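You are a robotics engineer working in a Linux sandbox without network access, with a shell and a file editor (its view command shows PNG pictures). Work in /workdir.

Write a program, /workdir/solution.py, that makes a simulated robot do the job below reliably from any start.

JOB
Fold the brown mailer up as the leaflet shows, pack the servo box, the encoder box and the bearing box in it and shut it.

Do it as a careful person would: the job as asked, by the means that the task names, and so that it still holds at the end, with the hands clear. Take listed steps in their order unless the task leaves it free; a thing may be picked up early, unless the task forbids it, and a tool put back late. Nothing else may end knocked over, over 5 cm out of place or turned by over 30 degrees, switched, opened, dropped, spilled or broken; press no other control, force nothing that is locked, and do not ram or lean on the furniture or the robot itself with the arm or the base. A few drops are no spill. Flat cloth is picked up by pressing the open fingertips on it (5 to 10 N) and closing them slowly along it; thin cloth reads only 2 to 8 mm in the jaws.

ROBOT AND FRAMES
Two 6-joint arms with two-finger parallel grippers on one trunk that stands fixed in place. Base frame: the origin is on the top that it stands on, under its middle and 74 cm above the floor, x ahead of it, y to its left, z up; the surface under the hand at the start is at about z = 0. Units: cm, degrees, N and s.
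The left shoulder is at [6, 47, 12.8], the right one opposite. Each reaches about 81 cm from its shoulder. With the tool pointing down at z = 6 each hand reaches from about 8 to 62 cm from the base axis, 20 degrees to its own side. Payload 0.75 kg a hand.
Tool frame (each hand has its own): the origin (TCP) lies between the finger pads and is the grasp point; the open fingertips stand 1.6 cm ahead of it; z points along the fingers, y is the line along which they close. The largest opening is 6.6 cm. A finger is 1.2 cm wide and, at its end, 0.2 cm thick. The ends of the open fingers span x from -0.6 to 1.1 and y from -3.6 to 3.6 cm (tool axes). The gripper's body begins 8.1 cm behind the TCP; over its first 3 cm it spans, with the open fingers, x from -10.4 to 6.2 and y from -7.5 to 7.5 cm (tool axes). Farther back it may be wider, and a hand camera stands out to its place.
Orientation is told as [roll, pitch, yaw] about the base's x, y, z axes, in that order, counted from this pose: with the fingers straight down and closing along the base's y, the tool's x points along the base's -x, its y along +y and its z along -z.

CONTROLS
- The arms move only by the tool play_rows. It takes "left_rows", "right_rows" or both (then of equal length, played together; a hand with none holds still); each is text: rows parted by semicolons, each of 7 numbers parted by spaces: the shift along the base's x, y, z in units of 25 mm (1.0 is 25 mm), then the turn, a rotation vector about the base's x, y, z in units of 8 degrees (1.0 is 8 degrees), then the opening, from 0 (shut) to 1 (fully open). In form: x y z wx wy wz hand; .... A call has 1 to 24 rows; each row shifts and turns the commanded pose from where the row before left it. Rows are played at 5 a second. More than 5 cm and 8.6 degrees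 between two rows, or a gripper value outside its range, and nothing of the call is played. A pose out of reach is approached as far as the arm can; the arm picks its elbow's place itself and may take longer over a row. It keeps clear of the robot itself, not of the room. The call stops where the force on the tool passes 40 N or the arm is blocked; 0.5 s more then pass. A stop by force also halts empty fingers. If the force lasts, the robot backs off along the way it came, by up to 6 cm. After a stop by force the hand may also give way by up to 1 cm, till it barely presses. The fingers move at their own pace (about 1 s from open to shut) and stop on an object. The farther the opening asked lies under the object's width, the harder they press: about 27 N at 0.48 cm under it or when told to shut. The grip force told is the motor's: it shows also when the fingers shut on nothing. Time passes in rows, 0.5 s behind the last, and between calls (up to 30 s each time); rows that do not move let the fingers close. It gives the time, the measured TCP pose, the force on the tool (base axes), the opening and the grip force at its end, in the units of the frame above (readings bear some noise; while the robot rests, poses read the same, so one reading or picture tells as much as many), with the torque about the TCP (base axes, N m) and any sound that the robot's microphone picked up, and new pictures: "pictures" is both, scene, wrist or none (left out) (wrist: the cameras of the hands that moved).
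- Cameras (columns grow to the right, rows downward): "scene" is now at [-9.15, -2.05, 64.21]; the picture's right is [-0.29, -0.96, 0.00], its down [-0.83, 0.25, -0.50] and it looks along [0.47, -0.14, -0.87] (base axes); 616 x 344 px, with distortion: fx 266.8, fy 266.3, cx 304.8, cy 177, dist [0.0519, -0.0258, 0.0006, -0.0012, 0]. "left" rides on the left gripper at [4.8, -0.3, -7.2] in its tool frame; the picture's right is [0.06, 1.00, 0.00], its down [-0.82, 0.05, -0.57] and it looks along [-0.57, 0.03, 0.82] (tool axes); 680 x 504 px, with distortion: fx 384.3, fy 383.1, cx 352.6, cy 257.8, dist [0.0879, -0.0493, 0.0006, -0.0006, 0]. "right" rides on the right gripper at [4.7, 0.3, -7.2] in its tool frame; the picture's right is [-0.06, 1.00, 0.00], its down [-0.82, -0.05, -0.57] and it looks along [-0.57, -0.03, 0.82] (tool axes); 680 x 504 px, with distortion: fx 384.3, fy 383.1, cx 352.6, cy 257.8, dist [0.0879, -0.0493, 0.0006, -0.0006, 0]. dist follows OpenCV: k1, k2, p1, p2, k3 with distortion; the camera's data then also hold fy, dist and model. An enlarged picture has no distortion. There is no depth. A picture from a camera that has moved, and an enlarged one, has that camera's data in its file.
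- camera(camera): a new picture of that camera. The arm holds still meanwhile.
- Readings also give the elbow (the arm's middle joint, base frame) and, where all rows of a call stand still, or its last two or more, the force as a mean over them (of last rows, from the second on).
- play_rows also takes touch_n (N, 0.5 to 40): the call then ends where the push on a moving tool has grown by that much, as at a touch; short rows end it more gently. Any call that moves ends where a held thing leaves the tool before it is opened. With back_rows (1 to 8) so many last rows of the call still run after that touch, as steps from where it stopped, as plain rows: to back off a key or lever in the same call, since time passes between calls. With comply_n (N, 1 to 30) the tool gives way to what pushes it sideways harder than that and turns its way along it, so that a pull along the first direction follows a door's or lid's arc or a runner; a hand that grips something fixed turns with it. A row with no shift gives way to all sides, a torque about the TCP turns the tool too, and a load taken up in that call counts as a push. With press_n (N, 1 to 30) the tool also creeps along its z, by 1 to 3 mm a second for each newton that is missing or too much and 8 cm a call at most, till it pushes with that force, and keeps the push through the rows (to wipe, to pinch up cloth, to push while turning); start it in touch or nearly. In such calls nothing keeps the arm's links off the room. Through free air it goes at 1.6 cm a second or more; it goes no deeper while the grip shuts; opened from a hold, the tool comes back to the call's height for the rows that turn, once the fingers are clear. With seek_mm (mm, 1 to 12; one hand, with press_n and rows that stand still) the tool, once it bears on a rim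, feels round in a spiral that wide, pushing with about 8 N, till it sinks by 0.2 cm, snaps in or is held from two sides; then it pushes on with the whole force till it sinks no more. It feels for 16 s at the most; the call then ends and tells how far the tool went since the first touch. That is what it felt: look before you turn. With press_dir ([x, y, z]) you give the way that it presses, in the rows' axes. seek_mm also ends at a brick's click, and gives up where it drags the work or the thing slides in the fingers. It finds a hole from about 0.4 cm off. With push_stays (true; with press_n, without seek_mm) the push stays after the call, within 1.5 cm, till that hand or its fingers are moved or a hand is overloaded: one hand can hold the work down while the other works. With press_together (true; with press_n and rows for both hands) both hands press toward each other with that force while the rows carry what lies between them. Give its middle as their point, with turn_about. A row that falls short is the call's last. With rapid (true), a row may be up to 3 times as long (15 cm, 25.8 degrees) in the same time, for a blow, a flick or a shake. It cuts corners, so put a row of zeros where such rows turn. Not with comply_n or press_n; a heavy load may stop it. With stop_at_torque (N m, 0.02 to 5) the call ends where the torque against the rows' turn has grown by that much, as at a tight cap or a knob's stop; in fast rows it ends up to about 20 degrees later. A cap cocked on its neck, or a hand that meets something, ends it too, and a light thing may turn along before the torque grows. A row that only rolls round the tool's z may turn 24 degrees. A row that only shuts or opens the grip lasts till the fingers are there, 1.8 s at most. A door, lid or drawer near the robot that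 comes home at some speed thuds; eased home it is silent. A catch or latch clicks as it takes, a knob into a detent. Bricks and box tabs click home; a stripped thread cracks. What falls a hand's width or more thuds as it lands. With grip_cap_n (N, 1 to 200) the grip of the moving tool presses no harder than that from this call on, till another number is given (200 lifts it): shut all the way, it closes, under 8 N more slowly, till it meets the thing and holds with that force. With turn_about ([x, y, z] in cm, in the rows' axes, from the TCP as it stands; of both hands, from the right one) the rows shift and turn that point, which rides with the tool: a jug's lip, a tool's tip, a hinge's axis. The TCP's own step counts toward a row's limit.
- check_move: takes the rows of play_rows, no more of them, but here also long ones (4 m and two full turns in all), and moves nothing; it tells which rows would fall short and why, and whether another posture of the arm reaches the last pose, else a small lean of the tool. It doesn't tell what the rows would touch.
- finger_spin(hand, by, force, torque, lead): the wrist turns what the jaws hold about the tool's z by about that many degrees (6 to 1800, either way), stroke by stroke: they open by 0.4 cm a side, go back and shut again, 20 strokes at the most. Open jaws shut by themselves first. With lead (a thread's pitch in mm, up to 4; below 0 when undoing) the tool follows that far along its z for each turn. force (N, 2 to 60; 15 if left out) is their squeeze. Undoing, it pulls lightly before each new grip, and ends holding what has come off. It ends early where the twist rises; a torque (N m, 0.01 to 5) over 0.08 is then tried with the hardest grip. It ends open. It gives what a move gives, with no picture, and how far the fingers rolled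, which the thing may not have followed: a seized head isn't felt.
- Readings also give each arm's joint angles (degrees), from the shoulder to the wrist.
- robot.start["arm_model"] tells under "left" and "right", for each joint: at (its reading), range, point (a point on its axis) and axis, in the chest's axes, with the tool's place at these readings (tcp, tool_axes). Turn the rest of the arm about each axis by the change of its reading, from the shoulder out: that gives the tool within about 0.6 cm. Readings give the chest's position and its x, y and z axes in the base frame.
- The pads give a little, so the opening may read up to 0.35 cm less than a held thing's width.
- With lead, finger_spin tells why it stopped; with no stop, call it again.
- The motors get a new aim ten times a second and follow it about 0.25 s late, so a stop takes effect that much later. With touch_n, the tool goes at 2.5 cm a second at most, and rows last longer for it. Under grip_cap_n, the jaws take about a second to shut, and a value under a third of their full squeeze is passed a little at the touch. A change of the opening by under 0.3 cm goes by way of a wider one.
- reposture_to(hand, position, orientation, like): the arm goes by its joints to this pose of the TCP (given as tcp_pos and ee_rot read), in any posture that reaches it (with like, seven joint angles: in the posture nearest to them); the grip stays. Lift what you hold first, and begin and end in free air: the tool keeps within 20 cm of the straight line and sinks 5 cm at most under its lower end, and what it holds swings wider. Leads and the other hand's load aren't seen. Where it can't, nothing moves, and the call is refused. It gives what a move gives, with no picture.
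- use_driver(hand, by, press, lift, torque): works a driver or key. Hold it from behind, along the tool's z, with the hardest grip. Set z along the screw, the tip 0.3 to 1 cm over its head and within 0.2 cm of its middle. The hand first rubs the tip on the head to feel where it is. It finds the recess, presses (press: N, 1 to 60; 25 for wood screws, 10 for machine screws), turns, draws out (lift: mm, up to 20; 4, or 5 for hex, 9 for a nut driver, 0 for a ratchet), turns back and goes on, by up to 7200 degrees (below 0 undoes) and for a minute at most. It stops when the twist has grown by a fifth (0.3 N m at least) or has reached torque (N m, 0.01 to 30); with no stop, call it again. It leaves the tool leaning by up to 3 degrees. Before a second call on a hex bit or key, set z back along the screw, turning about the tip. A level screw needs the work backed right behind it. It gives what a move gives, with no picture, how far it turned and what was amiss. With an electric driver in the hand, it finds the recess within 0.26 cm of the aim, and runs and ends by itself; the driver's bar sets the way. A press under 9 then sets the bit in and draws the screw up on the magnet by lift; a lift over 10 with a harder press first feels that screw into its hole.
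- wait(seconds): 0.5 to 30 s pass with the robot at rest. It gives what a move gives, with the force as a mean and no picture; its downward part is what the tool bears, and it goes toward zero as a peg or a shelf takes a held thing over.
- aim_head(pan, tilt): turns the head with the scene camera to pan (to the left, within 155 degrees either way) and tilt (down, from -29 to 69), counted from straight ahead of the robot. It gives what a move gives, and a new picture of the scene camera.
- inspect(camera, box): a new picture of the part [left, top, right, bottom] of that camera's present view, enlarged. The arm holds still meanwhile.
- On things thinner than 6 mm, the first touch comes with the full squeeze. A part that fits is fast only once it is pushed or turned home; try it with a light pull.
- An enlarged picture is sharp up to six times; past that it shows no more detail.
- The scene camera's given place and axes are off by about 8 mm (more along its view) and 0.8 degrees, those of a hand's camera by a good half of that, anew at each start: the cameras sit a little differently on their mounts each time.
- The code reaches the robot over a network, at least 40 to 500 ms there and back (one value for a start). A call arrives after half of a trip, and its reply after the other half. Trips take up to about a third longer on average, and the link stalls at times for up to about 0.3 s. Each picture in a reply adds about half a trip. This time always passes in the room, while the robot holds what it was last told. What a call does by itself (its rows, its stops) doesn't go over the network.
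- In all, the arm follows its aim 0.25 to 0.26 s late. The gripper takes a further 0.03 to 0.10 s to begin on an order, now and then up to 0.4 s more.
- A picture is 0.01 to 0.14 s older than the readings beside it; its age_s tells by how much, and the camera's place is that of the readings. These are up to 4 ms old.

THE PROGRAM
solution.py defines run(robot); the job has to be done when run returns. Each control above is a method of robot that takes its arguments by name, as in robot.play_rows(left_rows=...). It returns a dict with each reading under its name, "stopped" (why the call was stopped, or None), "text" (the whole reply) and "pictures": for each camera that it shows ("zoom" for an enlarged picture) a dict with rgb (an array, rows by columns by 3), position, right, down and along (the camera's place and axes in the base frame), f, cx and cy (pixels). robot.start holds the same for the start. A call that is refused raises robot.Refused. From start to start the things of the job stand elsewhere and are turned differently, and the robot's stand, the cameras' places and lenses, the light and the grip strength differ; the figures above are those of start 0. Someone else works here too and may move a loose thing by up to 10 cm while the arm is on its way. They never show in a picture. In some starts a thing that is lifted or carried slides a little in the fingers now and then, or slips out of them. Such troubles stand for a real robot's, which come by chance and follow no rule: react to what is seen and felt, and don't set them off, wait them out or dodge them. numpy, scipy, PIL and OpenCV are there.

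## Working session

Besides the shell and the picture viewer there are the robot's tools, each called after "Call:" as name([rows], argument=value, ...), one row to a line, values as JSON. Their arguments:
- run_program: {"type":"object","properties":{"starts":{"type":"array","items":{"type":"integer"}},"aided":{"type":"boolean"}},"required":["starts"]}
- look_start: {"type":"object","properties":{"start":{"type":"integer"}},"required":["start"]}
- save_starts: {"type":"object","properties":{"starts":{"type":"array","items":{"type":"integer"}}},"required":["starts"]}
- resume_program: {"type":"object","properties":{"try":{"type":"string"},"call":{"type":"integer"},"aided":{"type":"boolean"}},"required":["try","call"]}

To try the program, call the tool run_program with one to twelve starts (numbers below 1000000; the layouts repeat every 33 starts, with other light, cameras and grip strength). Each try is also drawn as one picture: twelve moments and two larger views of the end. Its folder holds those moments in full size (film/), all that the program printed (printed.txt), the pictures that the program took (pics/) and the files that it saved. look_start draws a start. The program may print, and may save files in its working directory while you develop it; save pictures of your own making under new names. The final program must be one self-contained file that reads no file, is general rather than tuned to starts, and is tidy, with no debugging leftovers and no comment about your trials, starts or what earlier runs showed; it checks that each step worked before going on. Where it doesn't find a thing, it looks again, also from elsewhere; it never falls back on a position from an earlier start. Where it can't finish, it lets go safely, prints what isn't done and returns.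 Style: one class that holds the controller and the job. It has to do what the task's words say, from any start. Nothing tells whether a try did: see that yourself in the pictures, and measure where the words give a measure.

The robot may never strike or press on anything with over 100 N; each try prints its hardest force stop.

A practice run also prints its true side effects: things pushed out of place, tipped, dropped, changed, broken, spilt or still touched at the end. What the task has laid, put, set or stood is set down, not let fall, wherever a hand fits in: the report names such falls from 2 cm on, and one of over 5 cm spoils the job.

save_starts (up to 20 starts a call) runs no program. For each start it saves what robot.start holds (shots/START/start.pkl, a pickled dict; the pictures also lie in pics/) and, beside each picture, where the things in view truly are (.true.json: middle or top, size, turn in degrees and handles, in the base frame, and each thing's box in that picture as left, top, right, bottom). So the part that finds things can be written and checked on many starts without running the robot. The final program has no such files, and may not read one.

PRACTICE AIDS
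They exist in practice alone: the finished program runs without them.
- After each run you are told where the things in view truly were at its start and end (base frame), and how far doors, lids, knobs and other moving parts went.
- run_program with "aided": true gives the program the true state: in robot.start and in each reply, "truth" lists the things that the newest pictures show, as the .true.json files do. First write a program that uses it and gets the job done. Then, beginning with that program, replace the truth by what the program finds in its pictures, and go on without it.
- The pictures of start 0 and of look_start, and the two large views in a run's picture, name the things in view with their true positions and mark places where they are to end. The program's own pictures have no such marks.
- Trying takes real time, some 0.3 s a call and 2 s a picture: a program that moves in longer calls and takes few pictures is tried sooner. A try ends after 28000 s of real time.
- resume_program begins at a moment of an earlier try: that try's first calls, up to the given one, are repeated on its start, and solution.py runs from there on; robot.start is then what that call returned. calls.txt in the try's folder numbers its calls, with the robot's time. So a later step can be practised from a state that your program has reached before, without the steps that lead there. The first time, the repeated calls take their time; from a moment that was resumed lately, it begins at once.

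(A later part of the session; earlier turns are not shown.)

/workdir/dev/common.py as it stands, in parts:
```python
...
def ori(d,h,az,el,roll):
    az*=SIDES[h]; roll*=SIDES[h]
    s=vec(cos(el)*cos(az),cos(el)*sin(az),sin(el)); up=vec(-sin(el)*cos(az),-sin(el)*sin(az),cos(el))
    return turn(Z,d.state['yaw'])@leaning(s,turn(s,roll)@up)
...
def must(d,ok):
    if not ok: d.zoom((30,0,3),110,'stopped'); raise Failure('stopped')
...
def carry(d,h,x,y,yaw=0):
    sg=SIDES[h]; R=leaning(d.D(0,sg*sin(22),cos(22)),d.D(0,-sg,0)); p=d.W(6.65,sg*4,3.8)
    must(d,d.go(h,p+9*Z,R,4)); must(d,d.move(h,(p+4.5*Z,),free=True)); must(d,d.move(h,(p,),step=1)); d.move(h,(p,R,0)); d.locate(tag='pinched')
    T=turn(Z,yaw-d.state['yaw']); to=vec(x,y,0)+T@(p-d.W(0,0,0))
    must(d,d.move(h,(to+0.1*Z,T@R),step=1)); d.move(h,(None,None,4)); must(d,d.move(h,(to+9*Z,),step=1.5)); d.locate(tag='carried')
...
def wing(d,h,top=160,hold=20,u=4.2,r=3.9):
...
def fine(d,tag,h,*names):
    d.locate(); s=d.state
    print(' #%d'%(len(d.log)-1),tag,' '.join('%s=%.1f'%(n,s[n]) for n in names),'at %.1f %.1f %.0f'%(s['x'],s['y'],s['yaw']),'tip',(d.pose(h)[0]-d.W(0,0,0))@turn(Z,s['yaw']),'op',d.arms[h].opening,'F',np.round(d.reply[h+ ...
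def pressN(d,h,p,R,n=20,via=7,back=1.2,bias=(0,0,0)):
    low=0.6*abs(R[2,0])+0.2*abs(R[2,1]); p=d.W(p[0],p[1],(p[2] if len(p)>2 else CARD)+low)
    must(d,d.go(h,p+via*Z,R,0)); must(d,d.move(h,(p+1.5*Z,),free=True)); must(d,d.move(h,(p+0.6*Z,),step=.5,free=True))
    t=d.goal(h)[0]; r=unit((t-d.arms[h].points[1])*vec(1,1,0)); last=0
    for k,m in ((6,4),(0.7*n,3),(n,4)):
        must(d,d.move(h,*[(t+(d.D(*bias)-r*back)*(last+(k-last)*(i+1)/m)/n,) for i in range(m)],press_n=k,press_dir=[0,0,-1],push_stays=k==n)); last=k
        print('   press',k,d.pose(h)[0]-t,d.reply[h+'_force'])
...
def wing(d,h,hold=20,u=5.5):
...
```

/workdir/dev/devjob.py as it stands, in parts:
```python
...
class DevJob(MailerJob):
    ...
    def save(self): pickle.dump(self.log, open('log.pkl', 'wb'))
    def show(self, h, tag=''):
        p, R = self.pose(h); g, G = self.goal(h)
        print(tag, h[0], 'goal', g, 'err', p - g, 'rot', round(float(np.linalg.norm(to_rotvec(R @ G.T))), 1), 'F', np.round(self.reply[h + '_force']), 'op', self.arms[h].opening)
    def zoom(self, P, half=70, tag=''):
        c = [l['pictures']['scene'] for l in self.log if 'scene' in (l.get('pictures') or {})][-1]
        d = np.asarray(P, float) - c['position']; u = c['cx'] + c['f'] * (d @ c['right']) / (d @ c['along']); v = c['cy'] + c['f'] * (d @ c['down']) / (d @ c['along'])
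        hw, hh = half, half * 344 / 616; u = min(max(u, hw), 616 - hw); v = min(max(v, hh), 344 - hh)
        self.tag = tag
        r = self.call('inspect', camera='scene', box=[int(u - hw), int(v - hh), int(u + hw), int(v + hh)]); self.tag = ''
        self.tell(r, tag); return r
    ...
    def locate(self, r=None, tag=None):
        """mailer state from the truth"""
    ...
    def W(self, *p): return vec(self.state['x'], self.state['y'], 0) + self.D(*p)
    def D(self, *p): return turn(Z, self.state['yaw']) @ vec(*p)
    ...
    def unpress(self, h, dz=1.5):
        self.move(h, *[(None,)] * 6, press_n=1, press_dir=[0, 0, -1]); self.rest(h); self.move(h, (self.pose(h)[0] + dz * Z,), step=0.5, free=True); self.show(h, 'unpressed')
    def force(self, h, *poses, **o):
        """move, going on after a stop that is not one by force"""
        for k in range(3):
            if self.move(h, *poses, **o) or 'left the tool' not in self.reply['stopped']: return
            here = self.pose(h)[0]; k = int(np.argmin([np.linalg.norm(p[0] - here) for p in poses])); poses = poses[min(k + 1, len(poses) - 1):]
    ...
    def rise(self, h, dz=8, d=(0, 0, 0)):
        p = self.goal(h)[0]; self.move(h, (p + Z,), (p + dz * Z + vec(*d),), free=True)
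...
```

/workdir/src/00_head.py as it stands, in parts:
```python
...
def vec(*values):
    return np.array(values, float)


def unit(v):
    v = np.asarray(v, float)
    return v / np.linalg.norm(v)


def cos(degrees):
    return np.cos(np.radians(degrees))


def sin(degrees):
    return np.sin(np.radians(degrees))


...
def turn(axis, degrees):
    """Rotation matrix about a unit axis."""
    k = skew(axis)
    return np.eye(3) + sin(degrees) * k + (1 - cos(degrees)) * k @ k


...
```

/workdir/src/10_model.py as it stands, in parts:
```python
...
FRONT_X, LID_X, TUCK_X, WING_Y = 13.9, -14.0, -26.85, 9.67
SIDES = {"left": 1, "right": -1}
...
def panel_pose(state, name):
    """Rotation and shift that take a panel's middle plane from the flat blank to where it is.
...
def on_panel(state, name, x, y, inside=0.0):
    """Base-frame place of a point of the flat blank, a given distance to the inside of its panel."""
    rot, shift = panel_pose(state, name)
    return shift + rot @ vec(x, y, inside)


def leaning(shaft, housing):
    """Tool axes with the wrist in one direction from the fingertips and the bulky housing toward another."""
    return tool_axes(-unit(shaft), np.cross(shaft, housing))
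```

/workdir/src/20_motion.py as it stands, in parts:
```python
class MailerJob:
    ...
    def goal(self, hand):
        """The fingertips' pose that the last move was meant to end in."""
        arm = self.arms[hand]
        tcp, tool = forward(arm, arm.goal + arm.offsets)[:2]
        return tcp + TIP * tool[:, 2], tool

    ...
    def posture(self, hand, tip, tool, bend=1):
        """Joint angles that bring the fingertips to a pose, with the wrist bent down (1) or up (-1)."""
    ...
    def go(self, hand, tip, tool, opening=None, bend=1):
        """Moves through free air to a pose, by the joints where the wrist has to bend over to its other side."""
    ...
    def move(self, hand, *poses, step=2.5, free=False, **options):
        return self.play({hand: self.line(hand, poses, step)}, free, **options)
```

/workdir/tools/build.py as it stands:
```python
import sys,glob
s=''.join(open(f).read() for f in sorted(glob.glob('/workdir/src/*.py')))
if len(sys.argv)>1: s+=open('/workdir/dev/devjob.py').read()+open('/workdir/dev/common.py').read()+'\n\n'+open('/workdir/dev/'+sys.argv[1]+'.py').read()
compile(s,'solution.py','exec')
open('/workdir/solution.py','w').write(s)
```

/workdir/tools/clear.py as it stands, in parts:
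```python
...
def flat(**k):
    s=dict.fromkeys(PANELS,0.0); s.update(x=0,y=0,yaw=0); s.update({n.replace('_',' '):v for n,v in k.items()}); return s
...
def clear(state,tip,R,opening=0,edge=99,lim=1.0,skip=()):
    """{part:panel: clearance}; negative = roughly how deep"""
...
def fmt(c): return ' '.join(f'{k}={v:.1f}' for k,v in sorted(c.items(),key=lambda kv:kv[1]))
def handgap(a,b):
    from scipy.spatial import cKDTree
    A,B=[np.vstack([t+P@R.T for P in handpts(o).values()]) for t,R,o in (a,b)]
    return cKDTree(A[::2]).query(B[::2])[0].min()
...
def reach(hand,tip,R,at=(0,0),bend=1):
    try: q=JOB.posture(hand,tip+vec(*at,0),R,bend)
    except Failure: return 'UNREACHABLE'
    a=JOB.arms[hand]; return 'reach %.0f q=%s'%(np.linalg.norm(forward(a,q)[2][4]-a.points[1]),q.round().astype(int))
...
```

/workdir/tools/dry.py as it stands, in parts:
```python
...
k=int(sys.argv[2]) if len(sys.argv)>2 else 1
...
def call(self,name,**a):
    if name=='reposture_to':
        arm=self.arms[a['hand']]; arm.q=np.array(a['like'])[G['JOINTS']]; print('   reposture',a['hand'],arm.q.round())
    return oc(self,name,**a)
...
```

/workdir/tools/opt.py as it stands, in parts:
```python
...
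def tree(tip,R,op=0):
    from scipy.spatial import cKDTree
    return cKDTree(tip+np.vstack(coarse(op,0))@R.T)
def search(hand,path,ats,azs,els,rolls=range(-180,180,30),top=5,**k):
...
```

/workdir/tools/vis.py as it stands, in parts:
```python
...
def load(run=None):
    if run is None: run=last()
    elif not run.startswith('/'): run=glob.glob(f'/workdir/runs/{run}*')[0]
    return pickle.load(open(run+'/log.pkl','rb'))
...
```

```bash
cd /workdir
cat >> dev/common.py <<'EOF'
def tuckpose(st,h,tau,op=0,out=0,lean=45):
    sg=SIDES[h]; s=dict(st,tuck=tau); rot,_=panel_pose(s,'tuck'); ew=rot@vec(-1,0,0); ey=rot@vec(0,sg,0)
    sh=cos(lean)*ew+sin(lean)*ey
    return on_panel(s,'tuck',TUCK_X-1.3,sg*5.0)+out*sh,leaning(sh,ew),op
def tuck(d,h,top=112,hold=10):
    st=dict(d.state); names=('tuck','lid','back')
    must(d,d.go(h,*tuckpose(st,h,0,4,12))); must(d,d.move(h,tuckpose(st,h,0,4,8),free=True)); must(d,d.move(h,tuckpose(st,h,0,4),step=1.2)); d.move(h,(None,None,0)); fine(d,'pinched',h,*names)
    for a,b in ((0,40),(40,80),(80,top)):
        d.force(h,*[tuckpose(st,h,x) for x in np.linspace(a,b,9)[1:]],step=1); fine(d,str(b),h,*names)
    d.zoom((22,0,16),110,'tuck'); d.call('wait',seconds=hold)
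    d.force(h,*[tuckpose(st,h,x) for x in np.arange(top-5,61,-5)],step=1); d.move(h,(None,None,3)); must(d,d.move(h,tuckpose(st,h,62,3,11),step=1.5)); fine(d,'free',h,*names)
def corner(st,h,th,tau,sig=None,op=None,w=4.5,a=4.3,lean=10,keep='B'):
    sg=SIDES[h]; s=dict(st,back=90,lid=th,tuck=tau); T=turn(Z,st['yaw'])
    A=on_panel(s,'lid',TUCK_X+a,sg*1.5,-.25); B=on_panel(s,'tuck',TUCK_X-w,sg*1.5,-.25)
    c=unit(B-A) if sig is None else T@vec(sin(sig),0,-cos(sig)); op=min(6.6,np.linalg.norm(B-A)) if op is None else op
    up=np.cross(c,T[:,1]); sh=cos(lean)*up+sin(lean)*sg*T[:,1]
    return (B-op/2*c if keep=='B' else A+op/2*c),leaning(sh,-sg*T[:,1]),op
def shut(d,h):
    st=dict(d.state); t0=st['tuck']; names=('lid','tuck','back','left wing','right wing'); C=lambda *a,**k:corner(st,h,*a,**k)
    p,R,o=C(st['lid'],t0,90,6.6); must(d,d.go(h,p+6*Z,R,o)); must(d,d.move(h,(p+2*Z,),free=True))
    for tag,poses in (('8',[C(0,t0,90,6.6),C(4,70,90,6.6),C(8,78,90,6.6)]),('20',[C(14,85,90,6.6),C(20,90,90,6.6)]),('35',[C(27,93,90,6.6),C(35,95,90,6.6)]),('48',[C(42,97,89,6.6),C(48,100)]),
                      ('55',[C(52,107),C(55,114)]),('61',[C(58,115),C(61,115)]),('67',[C(64,114),C(67,112)]),
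                      ('78',[C(69,110,62,6.6,keep='A'),C(73,105,76,6.6,keep='A'),C(78,100,88,6.6,keep='A')]),('93',[C(85,95,94,6.6,keep='A'),C(93,90,96,6.6,keep='A')])):
        d.force(h,*poses,step=.6); fine(d,tag,h,*names)
        if tag in ('20','55','67','93'): d.zoom(d.W(0,0,9),90,tag)
    d.call('wait',seconds=20); d.move(h,(d.goal(h)[0]+3*Z,),step=.3); d.rise(h,8); fine(d,'free',h,*names); d.call('wait',seconds=20); d.zoom(d.W(0,0,7),90,'end')
EOF
cat > dev/e32.py <<'EOF'
def run(robot):
    d = DevJob(robot,('048',402)); h='right'; o='left'
    try:
        d.locate(); d.unpress(h); d.move(h,(d.goal(h)[0]+vec(1,0,10),),(d.goal(h)[0]+vec(4,-3,11),),free=True)
        d.move(o,(d.goal(o)[0]+vec(5,8,2),),free=True)
        carry(d,h,27,4,20); d.move(h,(d.goal(h)[0]+vec(0,-14,6),),(d.goal(h)[0]+vec(-2,-24,16),),free=True)
        R=ori(d,o,45,75,110); d.go(o,d.W(10,8,15),R,0)
        pressN(d,o,(3,1.5),R,via=12); d.locate(tag='held')
        tuck(d,h); d.move(h,(d.goal(h)[0]+d.D(-3,-10,0),),free=True)
        wing(d,h)
        d.unpress(o); d.move(o,(d.goal(o)[0]+d.D(2,0,10),),(d.goal(o)[0]+d.D(8,5,11),),(d.goal(o)[0]+d.D(12,20,11),),free=True); d.locate(tag='free')
    finally: d.save()
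EOF
cat > /tmp/w3.py <<'EOF'
exec(open('/workdir/tools/opt.py').read()); ori0=ori
exec(open('/workdir/dev/common.py').read())
def box(**k):
    s=flat(front=90,back=90)
    for sd in SIDES: s.update({f'{sd} front ear':90,f'{sd} back ear':90,f'{sd} outer':90,f'{sd} top':90,f'{sd} inner':90})
    s.update({n.replace('_',' '):v for n,v in k.items()}); return s
H=(vec(3,1.5,.5),ori0(45,75,110),0)
for tau in (0,40,80,112):
    st=box(left_wing=90,tuck=tau); p=tuckpose(st,'right',tau)
    print(tau,fmt(clear(st,*p,lim=1.5,skip=('tuck',))),'| holder',fmt(clear(st,*H,lim=2,skip=('floor',))),'gap %.1f'%handgap(p,H))
print('holder vs wing150',fmt(clear(box(left_wing=90,right_wing=150,tuck=62),*H,lim=2.5,skip=('floor',))))
for z in (4.5,9): print('carry',fmt(clear(box(left_wing=90,right_wing=90,tuck=62),vec(6.65,-4,z),leaning(vec(0,-sin(22),cos(22)),Y),4,lim=2.5)))
for z in (4.5,9): print('carry',fmt(clear(box(left_wing=90,right_wing=90,tuck=62),vec(6.65,-1,z),leaning(vec(0,-sin(22),cos(22)),Y),4,lim=2.5)))
for a in ((0,60,90,6.6),(20,90,90,6.6),(42,97,89,6.6),(48,100),(55,114),(67,112)):
    st=box(left_wing=90,right_wing=90,lid=a[0],tuck=a[1]); p=corner(st,'right',*a); print(a,p[2],reach('right',p[0],p[1],(27,-8)),fmt(clear(st,*p)))
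for a in ((69,110,62,6.6),(73,105,76,6.6),(78,100,88,6.6),(90,90,96,6.6)):
    st=box(left_wing=90,right_wing=90,lid=a[0],tuck=a[1]); p=corner(st,'right',*a,keep='A'); print(a,reach('right',p[0],p[1],(27,-8)),fmt(clear(st,*p)))
EOF
python3 /tmp/w3.py; python3 tools/build.py e32; V=1 python3 tools/dry.py 048 402 | grep -v '#\|press' | cut -c1-150
```

```text
0 tip+:lid=0.9 tip-:lid=0.9 | holder fin+:front=-1.3 fin-:front=0.4 rail:Ltop=0.4 rail:Louter=0.5 rail:front=0.6 rail:Linner=0.6 rail:LfrontE=0.8 fin+:table=1.6 fin-:table=1.6 gap 9.7
40 tip-:lid=0.8 tip+:lid=0.8 fin-:lid=1.4 fin+:lid=1.4 | holder fin+:front=-1.3 fin-:front=0.4 rail:Ltop=0.4 rail:Louter=0.5 rail:front=0.6 rail:Linner=0.6 rail:LfrontE=0.8 fin+:table=1.6 fin-:table=1.6 gap 9.1
80 tip+:lid=0.7 tip-:lid=0.7 fin-:lid=1.4 fin+:lid=1.4 | holder fin+:front=-1.3 fin-:front=0.4 rail:Ltop=0.4 rail:Louter=0.5 rail:front=0.6 rail:Linner=0.6 rail:LfrontE=0.8 fin+:table=1.6 fin-:table=1.6 gap 5.5
112 tip-:lid=0.6 tip+:lid=0.7 fin-:lid=1.1 rail:Rtop=1.3 fin+:lid=1.3 rail:Router=1.4 | holder fin+:front=-1.3 fin-:front=0.4 rail:Ltop=0.4 rail:Louter=0.5 rail:front=0.6 rail:Linner=0.6 rail:LfrontE=0.8 fin+:table=1.6 fin-:table=1.6 gap 2.9
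holder vs wing150 fin+:front=-1.3 fin-:front=0.4 rail:Ltop=0.4 rail:Louter=0.5 rail:front=0.6 rail:Linner=0.6 rail:LfrontE=0.8 fin+:table=1.6 fin-:table=1.6 body:front=2.0 tip+:front=2.4
carry rail:Rwing=-0.9 tip-:front=1.8 tip+:front=1.9 fin-:front=2.0 fin+:front=2.0 fin+:Rwing=2.2
carry rail:Rwing=-0.9 rail:tuck=1.3 fin+:Rwing=2.1 tip-:front=2.3 tip+:front=2.3
carry rail:Rwing=1.3 tip-:front=1.8 tip+:front=1.9 fin-:front=2.0 fin+:front=2.0
carry rail:tuck=1.3 rail:Rwing=1.8 tip-:front=2.3 tip+:front=2.3
(0, 60, 90, 6.6) 6.6 reach 48 q=[ 66   2  85   4  84 -24] tip-:tuck=-0.1 fin-:tuck=0.8
(20, 90, 90, 6.6) 6.6 reach 47 q=[ 60   6  88   5  77 -31] tip-:tuck=0.0
(42, 97, 89, 6.6) 6.6 reach 47 q=[ 56  11  91   7  71 -36] tip-:tuck=0.0 tip+:lid=0.3 fin-:tuck=0.9
(48, 100) 6.041496144147729 reach 48 q=[ 51  16  86  14  76 -41] tip+:lid=0.0 tip-:tuck=0.0 fin+:lid=0.8 fin-:tuck=0.9
(55, 114) 5.2148570456896 reach 50 q=[ 46  24  80  24  86 -45] tip+:lid=0.0 tip-:tuck=0.0 fin+:lid=0.7 fin-:tuck=0.8
(67, 112) 5.337992096198261 reach 52 q=[ 43  32  74  31  94 -48] tip+:lid=0.0 tip-:tuck=0.0 fin+:lid=0.7 fin-:tuck=0.8 tip-:front=0.9
(69, 110, 62, 6.6) reach 51 q=[ 44  29  76  26  88 -48] tip+:lid=0.0 tip-:front=0.3 fin+:lid=0.9
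(73, 105, 76, 6.6) reach 49 q=[ 48  22  84  18  77 -46] tip+:lid=0.0
(78, 100, 88, 6.6) reach 47 q=[ 52  17  91   8  66 -41] tip+:lid=-0.0
(90, 90, 96, 6.6) reach 45 q=[ 55  15  97   1  57 -36] tip+:lid=-0.0
    right [ 57.  23.  98.  12.  52. 102.] [28. -7.  3.] minz 3.0 reach 44
    right [ 57.  22.  97.  12.  54. 103.] [28. -7.  4.] minz 3.5 reach 44
    right [50. 14. 86. 11. 73. 99.] [ 32. -10.  15.] minz 6.5 reach 48
    left [  7.   7. 116.  68.  87.  54.] [35. 25. 19.] minz 17.3 reach 37
    right [ 50.   5. 102.  12.  52. -23.] [ 32. -11.  15.] minz 14.6 reach 48
    right [ 50.   9. 107.  13.  44. -25.] [ 32. -11.  10.] minz 10.1 reach 41
    right [ 50.  13. 111.  15.  36. -27.] [ 32. -11.   6.] minz 5.6 reach 40
    right [ 50.  13. 111.  15.  36. -27.] [ 32. -11.   6.] minz 5.6 reach 39
    right [ 52.  39.  67.  24.  63. -65.] [35.  2.  6.] minz 5.6 reach 54
    right [ 52.  39.  67.  24.  63. -65.] [35.  2.  6.] minz 6.0 reach 54
  WARN right reach 56 q5min 65 jump 3 [ 52.  35.  56.  22.  77. -60.] [35.  2. 15.]
    right [ 52.  35.  56.  22.  77. -60.] [35.  2. 15.] minz 7.5 reach 56
    right [ 30.  -2.  81.  25.  97. -76.] [ 33. -22.  31.] minz 15.8 reach 55
    left [42.  9. 91. 16. 75. 33.] [34. 15. 17.] minz 15.5 reach 46
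    left [54. 17. 85. 15. 70. 44.] [29.  7. 14.] minz 14.2 reach 48
    left [54. 24. 96. 17. 53. 39.] [29.  7.  4.] minz 3.7 reach 47
    left [54. 25. 96. 17. 52. 39.] [29.  7.  3.] minz 2.8 reach 45
    left [54. 24. 97. 17. 52. 39.] [29.  7.  3.] minz 2.8 reach 45
    left [54. 24. 98. 18. 51. 38.] [29.  7.  3.] minz 2.8 reach 44
    left [54. 23. 99. 18. 51. 38.] [29.  8.  3.] minz 2.8 reach 44
    right [ 40.  -7.  92.  45.  78. -73.] [ 26. -12.  32.] minz 31.0 reach 49
    right [ 45.  -5.  95.  45.  71. -73.] [25. -9. 29.] minz 29.3 reach 45
    right [ 53.   2.  99.  46.  59. -74.] [23. -4. 24.] minz 23.7 reach 45
    right [ 53.   2.  99.  46.  59. -74.] [23. -4. 24.] minz 23.7 reach 44
    right [ 45.  21.  79.  60.  90. -53.] [25. -4. 23.] minz 23.4 reach 50
    right [ 42.  37.  72.  79. 107. -31.] [26. -3. 22.] minz 22.1 reach 52
    right [ 43.  43.  79.  96. 114. -15.] [26. -4. 21.] minz 20.6 reach 52
    right [ 43.  30.  74.  70. 101. -41.] [26. -3. 23.] minz 20.9 reach 52
    right [ 43.  30.  74.  70. 101. -41.] [26. -3. 23.] minz 22.8 reach 52
  WARN right reach 57 q5min 103 jump 4 [ 33.  38.  52.  71. 116. -33.] [34. -9. 26.]
    right [ 33.  38.  52.  71. 116. -33.] [34. -9. 26.] minz 23.3 reach 57
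  WARN right reach 56 q5min 117 jump 5 [ 22.  28.  71.  64. 122. -46.] [ 35. -19.  26.]
    right [ 22.  28.  71.  64. 122. -46.] [ 35. -19.  26.] minz 26.3 reach 56
    right [ 21. -12. 146.  87.  68.  48.] [ 24. -21.  17.] minz 16.5 reach 52
    right [ 29.  -7. 147.  95.  63.  43.] [ 23. -18.  14.] minz 14.4 reach 23
    right [ 36.  -6. 146. 101.  58.  42.] [ 22. -15.  14.] minz 14.4 reach 23
    right [ 33.   2. 136.  97.  60.  45.] [ 26. -13.  14.] minz 14.4 reach 28
    right [ 32.   7. 129.  93.  62.  47.] [ 28. -12.  15.] minz 14.5 reach 31
    right [ 34.  10. 124.  91.  63.  49.] [ 29. -10.  15.] minz 14.6 reach 34
    right [ 38.  12. 121.  91.  63.  50.] [27. -8. 15.] minz 14.6 reach 35
    right [ 41.  13. 119.  93.  61.  51.] [27. -6. 15.] minz 14.6 reach 36
    right [ 44.  13. 119.  94.  59.  51.] [25. -5. 15.] minz 14.6 reach 36
    right [ 36.  11. 123.  91.  63.  49.] [28. -9. 15.] minz 14.6 reach 36
    right [ 22.   5. 124.  80.  74.  53.] [ 31. -17.  18.] minz 14.6 reach 34
    left [54. 23. 99. 18. 51. 38.] [29.  8.  3.] minz 2.8 reach 44
    left [54. 22. 98. 17. 53. 39.] [29.  8.  4.] minz 3.3 reach 44
    left [ 21.  -6. 113.  16.  74.  11.] [33. 31. 15.] minz 6.3 reach 48
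```

```bash
cd /workdir; cat > /tmp/w4.py <<'EOF'
exec(open('/workdir/tools/opt.py').read()); ori0=ori
exec(open('/workdir/dev/common.py').read()); ori=ori0
def box(**k):
    s=flat(front=90,back=90)
    for sd in SIDES: s.update({f'{sd} front ear':90,f'{sd} back ear':90,f'{sd} outer':90,f'{sd} top':90,f'{sd} inner':90})
    s.update({n.replace('_',' '):v for n,v in k.items()}); return s
oth=[tree(*tuckpose(box(),'right',t)) for t in (90,112)]
for p in ((2.5,3),(3,5),(2,5)):
    print(p); P=vec(*p,.5)
    search('left',[(box(left_wing=90,tuck=112),P),(box(left_wing=90,tuck=75),P),(box(left_wing=90,tuck=0),P+6*Z),(box(left_wing=90,tuck=62),P+9*Z)],[(27,4)],(0,30,60,90),(76,82,88),range(0,181,30),others=oth,skip=('floor',),top=4)
EOF
python3 /tmp/w4.py
```

```text
(2.5, 3)
   0.70 az 60 el 76 roll 120  body:Ltop
   0.13 az 30 el 76 roll 150  fin:front
   0.05 az 0 el 82 roll 180  arm:tuck
   0.03 az 30 el 82 roll 150  arm:tuck
(3, 5)
   0.66 az 30 el 82 roll 150  fin:front
   0.48 az 0 el 82 roll 180  fin:front
   0.42 az 60 el 76 roll 120  fin:front
   0.40 az 60 el 82 roll 120  arm:tuck
(2, 5)
   1.03 az 30 el 76 roll 150  fin:front
   0.77 az 60 el 76 roll 120  body:Lwing
   0.71 az 0 el 76 roll 180  fin:front
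   0.19 az 30 el 82 roll 150  arm:tuck
```

```bash
cd /workdir; python3 - <<'EOF'
s=open('dev/e32.py').read()
s=s.replace("R=ori(d,o,45,75,110); d.go(o,d.W(10,8,15),R,0)","R=ori(d,o,30,76,150); d.go(o,d.W(8,8,13),R,0)").replace("(3,1.5),R,via=12","(2,4.5),R,via=10")
s=s.replace("carry(d,h,27,4,20)","carry(d,h,26,2,20)")
open('dev/e32.py','w').write(s)
EOF
python3 tools/build.py e32; python3 tools/dry.py 048 402 | grep -v '#\|press' | cut -c1-150
```

```text
(no output)
```

Call:
resume_program(try="048_start1", call=402, aided=true)

```text
start 1: the program ran to its end; ended at 867 s after 67 calls; force stops 0; side effects: none; picture: runs/049_start1/film.png
truly, at the start (base frame, cm): brown mailer middle [19.6, -4.1, 0.2], turned 90.0 degrees; servo box middle [28.1, -50.8, 0.9], turned 49.0 degrees; brown mailer inside top [19.2, -4.2, 0.3], turned 90.0 degrees; encoder box middle [31.8, 18.3, 0.8], turned 112.0 degrees; bearing box middle [1.8, 20.1, 0.8], turned 39.0 degrees; brown mailer right front ear middle [29.6, 9.4, 0.2], turned to -0.0 degrees (shut 90.0, open 0.0); brown mailer right outer wall middle [19.4, 10.4, 0.2], turned to -0.0 degrees (shut 90.0, open 0.0); brown mailer front wall middle [29.8, -4.1, 0.2], turned to 0.0 degrees (shut 90.0, open 0.0); brown mailer right wall top middle [19.4, 14.3, 0.2], turned to 0.0 degrees (shut 90.0, open 0.0); brown mailer left front ear middle [29.8, -17.6, 0.2], turned to -0.0 degrees (shut 90.0, open 0.0); brown mailer right inner wall middle [19.4, 18.3, 0.2], turned to 0.0 degrees (shut 90.0, open 0.0); brown mailer left inner wall middle [19.7, -26.6, 0.2], turned to 0.0 degrees (shut 90.0, open 0.0); brown mailer left wall top middle [19.7, -22.6, 0.2], turned to 0.0 degrees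 (shut 90.0, open 0.0); brown mailer left outer wall middle [19.7, -18.6, 0.2], turned to 0.0 degrees (shut 90.0, open 0.0); brown mailer right back ear middle [9.3, 9.3, 0.2], turned to 0.0 degrees (shut 90.0, open 0.0); brown mailer back wall middle [9.2, -4.2, 0.2], turned to -0.0 degrees (shut 90.0, open 0.0)
truly, at the end (base frame, cm): brown mailer middle [26.0, 2.1, 0.2], turned 111.0 degrees; servo box middle [28.1, -50.8, 0.9], turned 49.0 degrees; brown mailer inside top [25.6, 1.9, 0.3], turned 111.0 degrees; encoder box middle [-1.6, 29.2, 0.8], turned 80.0 degrees; bearing box middle [1.8, 20.1, 0.8], turned 39.0 degrees; brown mailer left lid wing middle [25.8, -8.2, 14.0], turned to 91.9 degrees (shut 90.0, open 0.0); brown mailer left wall top middle [29.7, -7.8, 7.5], turned to 87.2 degrees (shut 90.0, open 0.0); brown mailer left outer wall middle [29.8, -8.1, 3.8], turned to 89.6 degrees (shut 90.0, open 0.0); brown mailer left inner wall middle [29.5, -7.4, 3.9], turned to 92.2 degrees (shut 90.0, open 0.0); brown mailer lid middle [19.9, -0.2, 13.9], turned to -0.7 degrees (shut 90.0, open 0.0); brown mailer tuck flap middle [22.6, 0.8, 22.1], turned to 59.5 degrees (shut 90.0, open 0.0); brown mailer right wall top middle [22.3, 11.9, 7.5], turned to 80.9 degrees (shut 90.0, open 0.0); brown mailer right outer wall middle [22.1, 12.2, 3.8], turned to 89.7 degrees (shut 90.0, open 0.0); brown mailer right inner wall middle [22.4, 11.6, 4.0], turned to 98.5 degrees (shut 90.0, open 0.0); brown mailer right lid wing middle [19.0, 9.9, 14.0], turned to 88.3 degrees (shut 90.0, open 0.0); brown mailer back wall middle [19.8, -0.2, 3.8], turned to 90.9 degrees (shut 90.0, open 0.0)
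truly, parts that move: brown mailer right front ear turns from 90 (shut) to 0 (open) degrees: -0 at the start, -0 to -0 on the way, -0 at the end; brown mailer right outer wall turns from 90 (shut) to 0 (open) degrees: -0 at the start, -0 to 89.9 on the way, 89.7 at the end; brown mailer front wall turns from 90 (shut) to 0 (open) degrees: 0 at the start, 0 to 89.5 on the way, 89.5 at the end; brown mailer right wall top turns from 90 (shut) to 0 (open) degrees: 0 at the start, 0 to 80.9 on the way, 80.9 at the end; brown mailer left front ear turns from 90 (shut) to 0 (open) degrees: -0 at the start, -0 to -0 on the way, -0 at the end; brown mailer right inner wall turns from 90 (shut) to 0 (open) degrees: 0 at the start, 0 to 101.7 on the way, 98.5 at the end; brown mailer left inner wall turns from 90 (shut) to 0 (open) degrees: 0 at the start, 0 to 92.2 on the way, 92.2 at the end; brown mailer left wall top turns from 90 (shut) to 0 (open) degrees: 0 at the start, 0 to 87.3 on the way, 87.2 at the end
outer=90 Lwalltop=81 Rinner=92 Router=90 Rwalltop=87 back=91 front=89 lid=-1 ([26.9, -4.6, 0.2], 70.0, 0)
  #416 carried Linner=99 Llidwing=88 Louter=90 Lwalltop=81 Rinner=92 Router=90 back=91 front=90 lid=-1 ([26.0, 2.0, 0.2], 110.0, 0)
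   press 6 [-0.02  0.31 -0.69] [7.9, -12.9, -1.6]
   press 14.0 [ 0.08  0.2  -0.77] [5.9, -6.3, 14.1]
   press 20 [ 0.09  0.15 -0.79] [5.5, -3.8, 24.8]
  #425 held Linner=99 Llidwing=88 Louter=90 Lwalltop=81 Rinner=92 Router=90 back=91 front=90 lid=-1 ([26.0, 1.9, 0.2], 110.0, 0)
 #430 pinched tuck=-0.2 lid=-0.2 back=90.9 at 26.0 1.9 20 tip [-6.4  -4.93 21.49] op 0.2 F [ 2.  1. -2.]
 #432 40 tuck=35.3 lid=1.4 back=90.9 at 26.0 1.9 20 tip [-5.49 -4.98 21.27] op 0.2 F [-12.  -8.  -0.]
 #434 80 tuck=76.4 lid=1.5 back=90.9 at 26.0 1.9 20 tip [-5.11 -4.99 20.71] op 0.18 F [1. 4. 4.]
 #436 112 tuck=108.3 lid=1.7 back=90.9 at 26.0 1.9 20 tip [-5.13 -4.99 20.19] op 0.18 F [3. 1. 6.]
  #437 tuck Linner=99 Llidwing=88 Louter=90 Lwalltop=81 Rinner=92 Router=90 back=91 front=90 lid=2 tuckflap=108 ([26.0, 1.9, 0.2], 110.0, 0)
 #442 free tuck=59.5 lid=1.3 back=90.9 at 26.0 1.8 20 tip [  1.74 -12.72  24.62] op 2.97 F [-19. -10.  -4.]
 #448 0 right wing=18.6 lid=8.7 back=91.1 at 26.1 1.8 20 tip [ -7.67 -13.86  12.8 ] op 6.51 F [-14.  -4.   0.]
 #450 30 right wing=45.1 lid=8.9 back=91.1 at 26.2 1.8 21 tip [ -5.8  -13.26  12.88] op 6.51 F [-12.  -5.   2.]
 #452 60 right wing=72.7 lid=5.8 back=91.1 at 26.2 1.8 21 tip [ -4.86 -11.59  13.  ] op 6.58 F [-9. -8.  3.]
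 #454 90 right wing=105.0 lid=3.9 back=91.0 at 26.2 1.8 21 tip [-4.94 -9.14 13.08] op 6.6 F [-7. -9.  4.]
 #456 120 right wing=129.9 lid=0.4 back=91.0 at 26.2 1.8 21 tip [-4.98 -7.09 13.01] op 5.04 F [-7. -9.  2.]
 #458 150 right wing=153.6 lid=-1.6 back=91.0 at 26.2 1.8 21 tip [-5.81 -5.64 12.93] op 3.14 F [10.  6. -7.]
  #459 wing Lbackear=90 Linner=98 Louter=90 Lwalltop=81 Rinner=92 Rlidwing=154 Rwalltop=87 back=91 front=90 lid=-2 tuckflap=60 ([26.2, 1.8, 0.2], 111.0, 0)
 #462 held right wing=153.6 lid=-2.5 back=90.9 at 26.2 1.7 21 tip [-5.88 -5.51 13.14] op 3.14 F [ 5.  3. -4.]
  #465 free Linner=98 Llidwing=88 Louter=90 Lwalltop=81 Rinner=92 Rlidwing=92 Router=90 Rwalltop=87 back=91 front=90 lid=-1 ([26.2, 1.7, 0.2], 111.0, 0)
unpressed l goal [26.36  7.24  1.8 ] err [-0.38  0.51 -1.25] rot 2.0 F [ -0.   2. -10.] op 0.0
  #469 free Linner=98 Llidwing=88 Louter=90 Lwalltop=81 Rbackear=90 Rinner=92 Rlidwing=92 Router=90 Rwalltop=87 lid=-1 tuckflap=60 ([26.0, 2.1, 0.2], 111.0, 0)
```

```bash
cd /workdir; cat > /tmp/w5.py <<'EOF'
exec(open('/workdir/tools/opt.py').read())
def box(**k):
    s=flat(front=90,back=90)
    for sd in SIDES: s.update({f'{sd} front ear':90,f'{sd} back ear':90,f'{sd} outer':90,f'{sd} top':90,f'{sd} inner':90})
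    s.update({n.replace('_',' '):v for n,v in k.items()}); return s
st=box(left_wing=92,right_wing=92,tuck=62)
for x in (0,.8):
 for lf in (15,20,25):
  for ls in (7,):
    R=leaning(vec(sin(lf),-sin(ls),cos(lf)),X); tip=vec(x,5.2,.95)
    print(x,lf,ls,fmt(clear(st,tip,R,4.8,lim=1.6,skip=('floor',))),'| up:',fmt(clear(st,tip+vec(1.5,0,8.5),R,4.8,lim=1.6,skip=('floor',))))
import pickle
for s in range(20):
    import json,glob
    T=json.load(open(glob.glob(f'/workdir/shots/{s}/pics/*scene*.true.json')[0]))
    T=T if isinstance(T,list) else T.get('things',T)
    print(s,' '.join('%s(%.0f,%.0f|%.0f)'%(t['name'][:4],*t['centre'][:2],t.get('yaw',0)) for t in T if 'now' not in t and 'centre' in t))
EOF
python3 /tmp/w5.py 2>&1 | sed 's/ fin.:table=[0-9.]*//g'
```

```text
0 15 7 rail:Lwing=0.6 fin+:Linner=0.8 fin+:Ltop=1.0 fin+:LfrontE=1.2 fin+:Louter=1.5 | up: cube:tuck=1.3 fin+:Lwing=1.4
0 20 7 fin+:Linner=0.8 fin+:Ltop=0.8 rail:front=0.9 fin+:LfrontE=1.1 body:front=1.2 fin+:Louter=1.4 fin-:front=1.4 rail:Lwing=1.5 fin+:front=1.6 | up: 
0 25 7 rail:front=0.0 fin+:Linner=0.6 fin+:Ltop=0.7 fin-:front=0.8 fin+:front=0.9 body:front=0.9 fin+:LfrontE=1.0 fin+:Louter=1.3 | up: 
0.8 15 7 fin+:Linner=0.8 fin+:Ltop=1.0 fin+:LfrontE=1.2 fin-:front=1.2 rail:front=1.3 rail:Lwing=1.3 fin+:Louter=1.5 fin+:front=1.6 | up: 
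0.8 20 7 rail:front=0.6 fin-:front=0.6 fin+:Linner=0.8 fin+:Ltop=0.8 fin+:front=0.9 fin+:LfrontE=1.1 fin+:Louter=1.4 body:front=1.5 | up: 
0.8 25 7 fin-:front=-0.0 fin+:front=0.2 rail:front=0.2 fin+:Linner=0.6 fin+:Ltop=0.7 fin+:LfrontE=1.0 body:front=1.2 fin+:Louter=1.3 | up: 
0 brow(16,-6|65) serv(24,-42|20) enco(29,24|-157) bear(13,21|94)
1 brow(20,-4|90) serv(28,-51|49) enco(32,18|112) bear(2,20|39)
2 brow(22,-10|90) serv(25,-49|-103) enco(10,16|-176) bear(31,26|0)
3 brow(27,-11|112) serv(20,-45|-133) enco(23,25|-129) bear(10,32|-127)
4 brow(22,-3|85) serv(20,-36|-45) enco(19,28|60) bear(27,29|-69)
5 brow(28,-7|103) serv(21,-43|14) enco(33,24|-113) bear(18,31|174)
6 brow(21,-10|98) serv(28,-53|-153) enco(6,30|-47) bear(28,29|19)
7 brow(15,15|107) serv(24,-35|23) enco(27,41|-166) bear(31,26|90)
8 brow(18,-6|123) serv(30,-43|-100) enco(32,28|-5) bear(14,22|93)
9 brow(20,-6|78) serv(23,-52|113) enco(9,21|119) bear(21,29|130)
10 brow(17,-13|75) serv(21,-48|126) enco(25,36|27) bear(17,22|-72)
11 brow(17,0|59) serv(21,-36|94) enco(20,28|-87) bear(11,34|-148)
12 brow(20,-1|108) serv(33,-42|-100) enco(16,34|175) bear(27,26|-157)
13 brow(16,-9|94) serv(22,-51|49) enco(24,34|85) bear(17,25|107)
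14 brow(19,-6|83) serv(25,-44|-92) enco(24,34|-10) bear(35,19|-24)
15 brow(22,-2|123) serv(6,-31|-37) enco(24,26|69) bear(2,24|-77)
16 brow(21,-14|105) serv(23,-51|110) enco(33,32|-3) bear(9,31|82)
17 brow(24,-3|91) serv(28,-39|1) enco(19,30|54) bear(6,19|-124)
18 brow(21,-6|108) serv(21,-46|-12) enco(22,30|150) bear(4,23|-82)
19 brow(28,-13|82) serv(21,-46|-125) enco(32,26|67) bear(10,20|117)
```

```bash
cd /workdir; cat >> dev/common.py <<'EOF'
def carry(d,h,x,y,yaw=0,at=4):
    sg=SIDES[h]; R=leaning(d.D(0,sg*sin(22),cos(22)),d.D(0,-sg,0)); p=d.W(6.65,sg*at,3.8)
    must(d,d.go(h,p+8*Z,R,4)); must(d,d.move(h,(p+4.5*Z,),free=True)); must(d,d.move(h,(p,),step=1)); d.move(h,(p,R,0)); d.locate(tag='pinched')
    T=turn(Z,yaw-d.state['yaw']); to=vec(x,y,0)+T@(p-d.W(0,0,0))
    must(d,d.move(h,(to+0.1*Z,T@R),step=1)); d.move(h,(None,None,4)); must(d,d.move(h,(to+6*Z,),(to+8*Z+T@d.D(2,0,0),),step=1.5)); d.locate(tag='carried')
def pack(d,h,c,yaw,width,y,ls):
    best=None
    for a in (yaw,yaw+180):
        hd=vec(cos(a),sin(a),0); R=leaning(cos(16)*Z+sin(16)*hd,hd); p=vec(*c,.55)
        try: q=d.posture(h,p,R)
        except Failure: continue
        cost=abs(q[5]-30*0)+abs(q[3])
        if best is None or cost<best[0]: best=(cost,R,p,q)
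    _,R,p,q=best; print('pick',q.round())
    must(d,d.go(h,p+14*Z,R,6.6)); must(d,d.move(h,(p+3*Z,),free=True)); must(d,d.move(h,(p,),step=1)); d.move(h,(p,R,0)); d.show(h); d.move(h,(p+14*Z,),free=True)
    R=leaning(d.D(sin(16),-sin(ls),cos(16)),d.D(1,0,0)); p=d.W(.5,y,.95+.02*abs(ls))
    must(d,d.go(h,p+d.D(9,0,12),R)); must(d,d.move(h,(p+d.D(1.5,0,9.5),),(p+d.D(0,0,7),),free=True)); must(d,d.move(h,(p,),step=1)); d.show(h)
    d.move(h,(p,R,width+.6)); d.tag='wrist'; d.call('camera',camera=h); d.tag=''; must(d,d.move(h,(p+d.D(0,0,7),),(p+d.D(1.5,0,9.5),),(p+d.D(9,0,12),),step=1.5))
    d.tag='wrist'; r=d.call('camera',camera=h); d.tag=''; print([(t['name'][:4],(vec(*t['centre'])-d.W(0,0,0))@turn(Z,d.state['yaw']),t['yaw']) for t in r['truth'] if t['name'].endswith('box')])
EOF
python3 - <<'EOF'
s=open('/workdir/dev/common.py').read()
s=s.replace("w=4.5,a=4.3,lean=10","w=4.5,a=4.3,lean=14").replace("TUCK_X+a,sg*1.5,","TUCK_X+a,sg*2.5,").replace("TUCK_X-w,sg*1.5,","TUCK_X-w,sg*2.5,")
open('/workdir/dev/common.py','w').write(s)
EOF
cat > dev/e33.py <<'EOF'
def run(robot):
    d = DevJob(robot,('049',469))
    try:
        d.locate(); d.move('right',(d.goal('right')[0]+vec(6,2,0),),free=True)
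        carry(d,'right',24,0,0,at=1); d.move('right',(d.goal('right')[0]+vec(2,-24,4),),free=True)
        pack(d,'left',(-1.6,29.2),80,4.0,.3,0); d.move('left',(d.goal('left')[0]+vec(0,22,2),),free=True)
        pack(d,'left',(1.8,20.1),39,3.4,5.5,7); d.move('left',(d.goal('left')[0]+vec(0,22,2),),free=True)
        pack(d,'right',(28.1,-50.8),49,4.4,-5.2,-7); d.locate(tag='packed')
        d.move('right',(d.goal('right')[0]+vec(-1,-6,8),),(d.goal('right')[0]+vec(-5,-8,17),),free=True)
        shut(d,'right')
    finally: d.save()
EOF
python3 tools/build.py e33; V=1 python3 tools/dry.py 049 469 | grep -v '#\|press' | cut -c1-150
```

```text
    right [ 18.  12. 114.  78.  78.  56.] [ 36. -17.  18.] minz 17.6 reach 38
  WARN right reach 55 q5min 74 jump 4 [ 54.  35.  59.  22.  74. -59.] [33.  3. 14.]
    right [ 54.  35.  59.  22.  74. -59.] [33.  3. 14.] minz 13.7 reach 55
    right [ 54.  36.  64.  23.  69. -61.] [33.  3. 10.] minz 10.4 reach 55
    right [ 54.  38.  68.  24.  62. -64.] [33.  3.  6.] minz 5.9 reach 54
    right [ 54.  38.  68.  24.  62. -64.] [33.  3.  6.] minz 5.9 reach 53
    right [ 56.  25.  91.  20.  46. -43.] [31. -2.  6.] minz 5.9 reach 52
    right [ 56.  25.  91.  20.  46. -43.] [31. -2.  6.] minz 5.9 reach 47
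    right [ 54.  22.  80.  18.  61. -41.] [33. -2. 14.] minz 7.3 reach 50
    right [ 25.  -6. 110.  25.  68. -72.] [ 35. -25.  18.] minz 14.2 reach 49
pick [110.  -3. 139.   4.  59.   7.]
    left [110. -19. 124.   3.  90.   9.] [-2. 29. 16.] minz 14.5 reach 36
    left [110.  -8. 137.   4.  66.   7.] [-2. 29.  5.] minz 5.1 reach 32
    left [110.  -3. 139.   4.  59.   7.] [-2. 29.  2.] minz 2.1 reach 27
    left [110.  -3. 139.   4.  59.   7.] [-2. 29.  2.] minz 2.1 reach 27
    left [110. -19. 124.   3.  90.   9.] [-2. 29. 16.] minz 4.4 reach 34Traceback (most recent call last):
  File "/workdir/tools/dry.py", line 42, in <module>
    G['run'](R())
    ~~~~~~~~^^^^^
  File "<string>", line 633, in run
  File "<string>", line 623, in pack
  File "<string>", line 317, in go
  File "<string>", line 256, in posture
Failure: the left hand cannot reach [33.5  0.3 13. ]
```

```bash
cd /workdir; python3 - <<'EOF'
s=open('/workdir/dev/common.py').read()
s=s.replace("""    must(d,d.go(h,p+d.D(9,0,12),R)); must(d,d.move(h,(p+d.D(1.5,0,9.5),),(p+d.D(0,0,7),),free=True))""","""    side=d.W(7,SIDES[h]*18,11); must(d,d.go(h,side,R)); must(d,d.move(h,(d.W(5.5,SIDES[h]*6,10),),(p+d.D(1.5,0,9),),(p+d.D(0,0,7),),free=True))""")
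s=s.replace("(p+d.D(1.5,0,9.5),),(p+d.D(9,0,12),),step=1.5))\n    d.tag='wrist'; r=d.call('camera',camera=h); d.tag='';","(p+d.D(1.5,0,9),),step=1.5))\n    d.tag='wrist'; r=d.call('camera',camera=h); d.tag=''; d.move(h,(d.W(5.5,SIDES[h]*6,10),),(side,),free=True);")
open('/workdir/dev/common.py','w').write(s)
EOF
cat > dev/e33.py <<'EOF'
def run(robot):
    d = DevJob(robot,('049',469))
    try:
        d.locate(); d.move('right',(d.goal('right')[0]+vec(6,2,0),),free=True)
        carry(d,'right',21,0,0,at=1); d.move('right',(d.goal('right')[0]+vec(2,-24,4),),free=True)
        pack(d,'left',(-1.6,29.2),80,4.0,.3,-5)
        pack(d,'left',(1.8,20.1),39,3.4,5.5,7)
        pack(d,'right',(28.1,-50.8),49,4.4,-5.2,-7); d.locate(tag='packed')
        d.move('right',(d.goal('right')[0]+vec(-2,0,19),),free=True)
        shut(d,'right')
    finally: d.save()
EOF
python3 tools/build.py e33; V=1 python3 tools/dry.py 049 469 | grep -v '#\|press' | cut -c1-150 | tail -n +9
```

```text
    right [ 57.  19.  85.  17.  58. -38.] [30. -2. 14.] minz 7.3 reach 49
    right [ 27. -11. 116.  24.  66. -69.] [ 32. -25.  18.] minz 14.2 reach 47
pick [110.  -3. 139.   4.  59.   7.]
    left [110. -19. 124.   3.  90.   9.] [-2. 29. 16.] minz 14.5 reach 36
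    left [110.  -8. 137.   4.  66.   7.] [-2. 29.  5.] minz 5.1 reach 32
    left [110.  -3. 139.   4.  59.   7.] [-2. 29.  2.] minz 2.1 reach 27
    left [110.  -3. 139.   4.  59.   7.] [-2. 29.  2.] minz 2.1 reach 27
    left [110. -19. 124.   3.  90.   9.] [-2. 29. 16.] minz 4.4 reach 34
    left [ 44.   9. 100.  16.  79.  39.] [28. 18. 13.] minz 12.7 reach 43
    left [64. 31. 72. 18. 79. 59.] [22.  0. 10.] minz 9.8 reach 53
    left [64. 35. 78. 18. 69. 56.] [22.  0.  3.] minz 2.8 reach 52
    left [64. 35. 78. 18. 69. 56.] [22.  0.  3.] minz 2.8 reach 50
    left [63. 31. 68. 17. 84. 59.] [23.  0. 12.] minz 4.2 reach 53
    left [ 44.   9. 100.  16.  79.  39.] [28. 18. 13.] minz 11.7 reach 52
[('serv', array([  7.1, -50.8,   0.9]), 49.0), ('enco', array([-22.6,  29.2,   0.8]), 80.0), ('bear', array([-19.2,  20.1,   0.8]), 39.0)]
pick [106.   8. 125. -10.  60. -30.]
    left [106.  -6. 111.  -8.  87. -35.] [ 1. 20. 16.] minz 12.8 reach 43
    left [106.   4. 123.  -9.  66. -31.] [ 1. 20.  5.] minz 5.1 reach 38
    left [106.   8. 125. -10.  60. -30.] [ 1. 20.  2.] minz 2.1 reach 34
    left [106.   8. 125. -10.  60. -30.] [ 1. 20.  2.] minz 2.1 reach 33
    left [106.  -6. 111.  -8.  87. -35.] [ 1. 20. 16.] minz 4.4 reach 39
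    left [48. 15. 92.  8. 89. 47.] [28. 18. 13.] minz 12.6 reach 46
    left [64. 29. 75. 12. 89. 63.] [22.  5. 10.] minz 9.8 reach 54
    left [64. 34. 81. 12. 78. 61.] [22.  5.  3.] minz 2.8 reach 51
    left [64. 34. 81. 12. 78. 61.] [22.  5.  3.] minz 2.8 reach 50
    left [62. 30. 70. 12. 93. 62.] [23.  5. 12.] minz 4.2 reach 53
    left [48. 15. 92.  8. 89. 47.] [28. 18. 13.] minz 11.7 reach 54
[('serv', array([  7.1, -50.8,   0.9]), 49.0), ('enco', array([-22.6,  29.2,   0.8]), 80.0), ('bear', array([-19.2,  20.1,   0.8]), 39.0)]
pick [  0.  -2. 138. -11.  56. -39.]
    right [  0. -17. 122.  -9.  86. -46.] [ 28. -50.  16.] minz 15.7 reach 37
    right [  0.  -6. 135. -10.  63. -41.] [ 28. -50.   5.] minz 5.1 reach 33
    right [  0.  -2. 138. -11.  56. -39.] [ 28. -50.   2.] minz 2.1 reach 28
    right [  0.  -2. 138. -11.  56. -39.] [ 28. -50.   2.] minz 2.1 reach 27
    right [  0. -17. 122.  -9.  86. -46.] [ 28. -50.  16.] minz 4.4 reach 34
    right [47. 15. 92. 10. 89. 48.] [ 28. -18.  13.] minz 12.9 reach 46
    right [63. 30. 74. 14. 90. 63.] [22. -5. 10.] minz 10.1 reach 54
    right [63. 34. 80. 15. 80. 61.] [22. -5.  3.] minz 3.1 reach 51
    right [63. 34. 80. 15. 80. 61.] [22. -5.  3.] minz 3.1 reach 50
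    right [62. 30. 69. 14. 95. 62.] [23. -5. 12.] minz 4.5 reach 53
    right [47. 15. 92. 10. 89. 48.] [ 28. -18.  13.] minz 12.0 reach 54
[('serv', array([  7.1, -50.8,   0.9]), 49.0), ('enco', array([-22.6,  29.2,   0.8]), 80.0), ('bear', array([-19.2,  20.1,   0.8]), 39.0)]
  WARN right reach 56 q5min 93 jump 7 [ 49.  13.  58.  13. 125.  55.] [ 26. -18.  32.]
    right [ 49.  13.  58.  13. 125.  55.] [ 26. -18.  32.] minz 15.3 reach 56
  WARN right reach 56 q5min 94 jump 5 [ 76.  10.  62.   6.  94. -13.] [14. -3. 31.]
    right [ 76.  10.  62.   6.  94. -13.] [14. -3. 31.] minz 30.6 reach 56
    right [ 76.   9.  73.   6.  85. -13.] [14. -3. 27.] minz 26.7 reach 53
    right [ 73.   9.  80.   7.  78. -17.] [17. -3. 23.] minz 22.7 reach 52
    right [ 70.  11.  82.   8.  74. -21.] [20. -3. 20.] minz 20.2 reach 50
    right [ 67.  13.  85.   9.  69. -24.] [22. -3. 17.] minz 17.2 reach 49
    right [ 61.  18.  83.  19.  72. -32.] [24. -3. 15.] minz 15.0 reach 49
    right [ 55.  24.  79.  31.  80. -37.] [24. -3. 14.] minz 13.8 reach 50
    right [ 53.  28.  77.  36.  83. -39.] [25. -3. 13.] minz 12.8 reach 51
    right [ 51.  31.  75.  39.  86. -41.] [25. -3. 12.] minz 11.8 reach 51
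    right [ 61.  19.  87.  13.  62. -32.] [26. -3. 11.] minz 11.4 reach 51
    right [ 64.  18.  93.   4.  54. -26.] [26. -3.  9.] minz 9.4 reach 47
    right [ 64.  16.  89.   4.  59. -26.] [26. -3. 12.] minz 9.7 reach 47
    right [ 64.  14.  78.   4.  73. -26.] [26. -3. 20.] minz 13.5 reach 51
```

```bash
cd /workdir; python3 - <<'EOF'
s=open('/workdir/dev/e33.py').read()
s=s.replace("d.move('right',(d.goal('right')[0]+vec(-2,0,19),),free=True)","p,R,o=corner(d.state,'right',0,60,90,6.6); d.go('right',p+vec(6,-15,5),R,o)")
open('/workdir/dev/e33.py','w').write(s)
s=open('/workdir/dev/common.py').read()
s=s.replace("must(d,d.go(h,p+6*Z,R,o)); must(d,d.move(h,(p+2*Z,),free=True))","must(d,d.go(h,p+4.5*Z,R,o)); must(d,d.move(h,(p+2*Z,),free=True))")
open('/workdir/dev/common.py','w').write(s)
EOF
python3 tools/build.py e33; python3 tools/dry.py 049 469 | grep WARN
```

```text
  WARN right reach 55 q5min 74 jump 4 [ 54.  35.  59.  22.  74. -59.] [33.  3. 14.]
```

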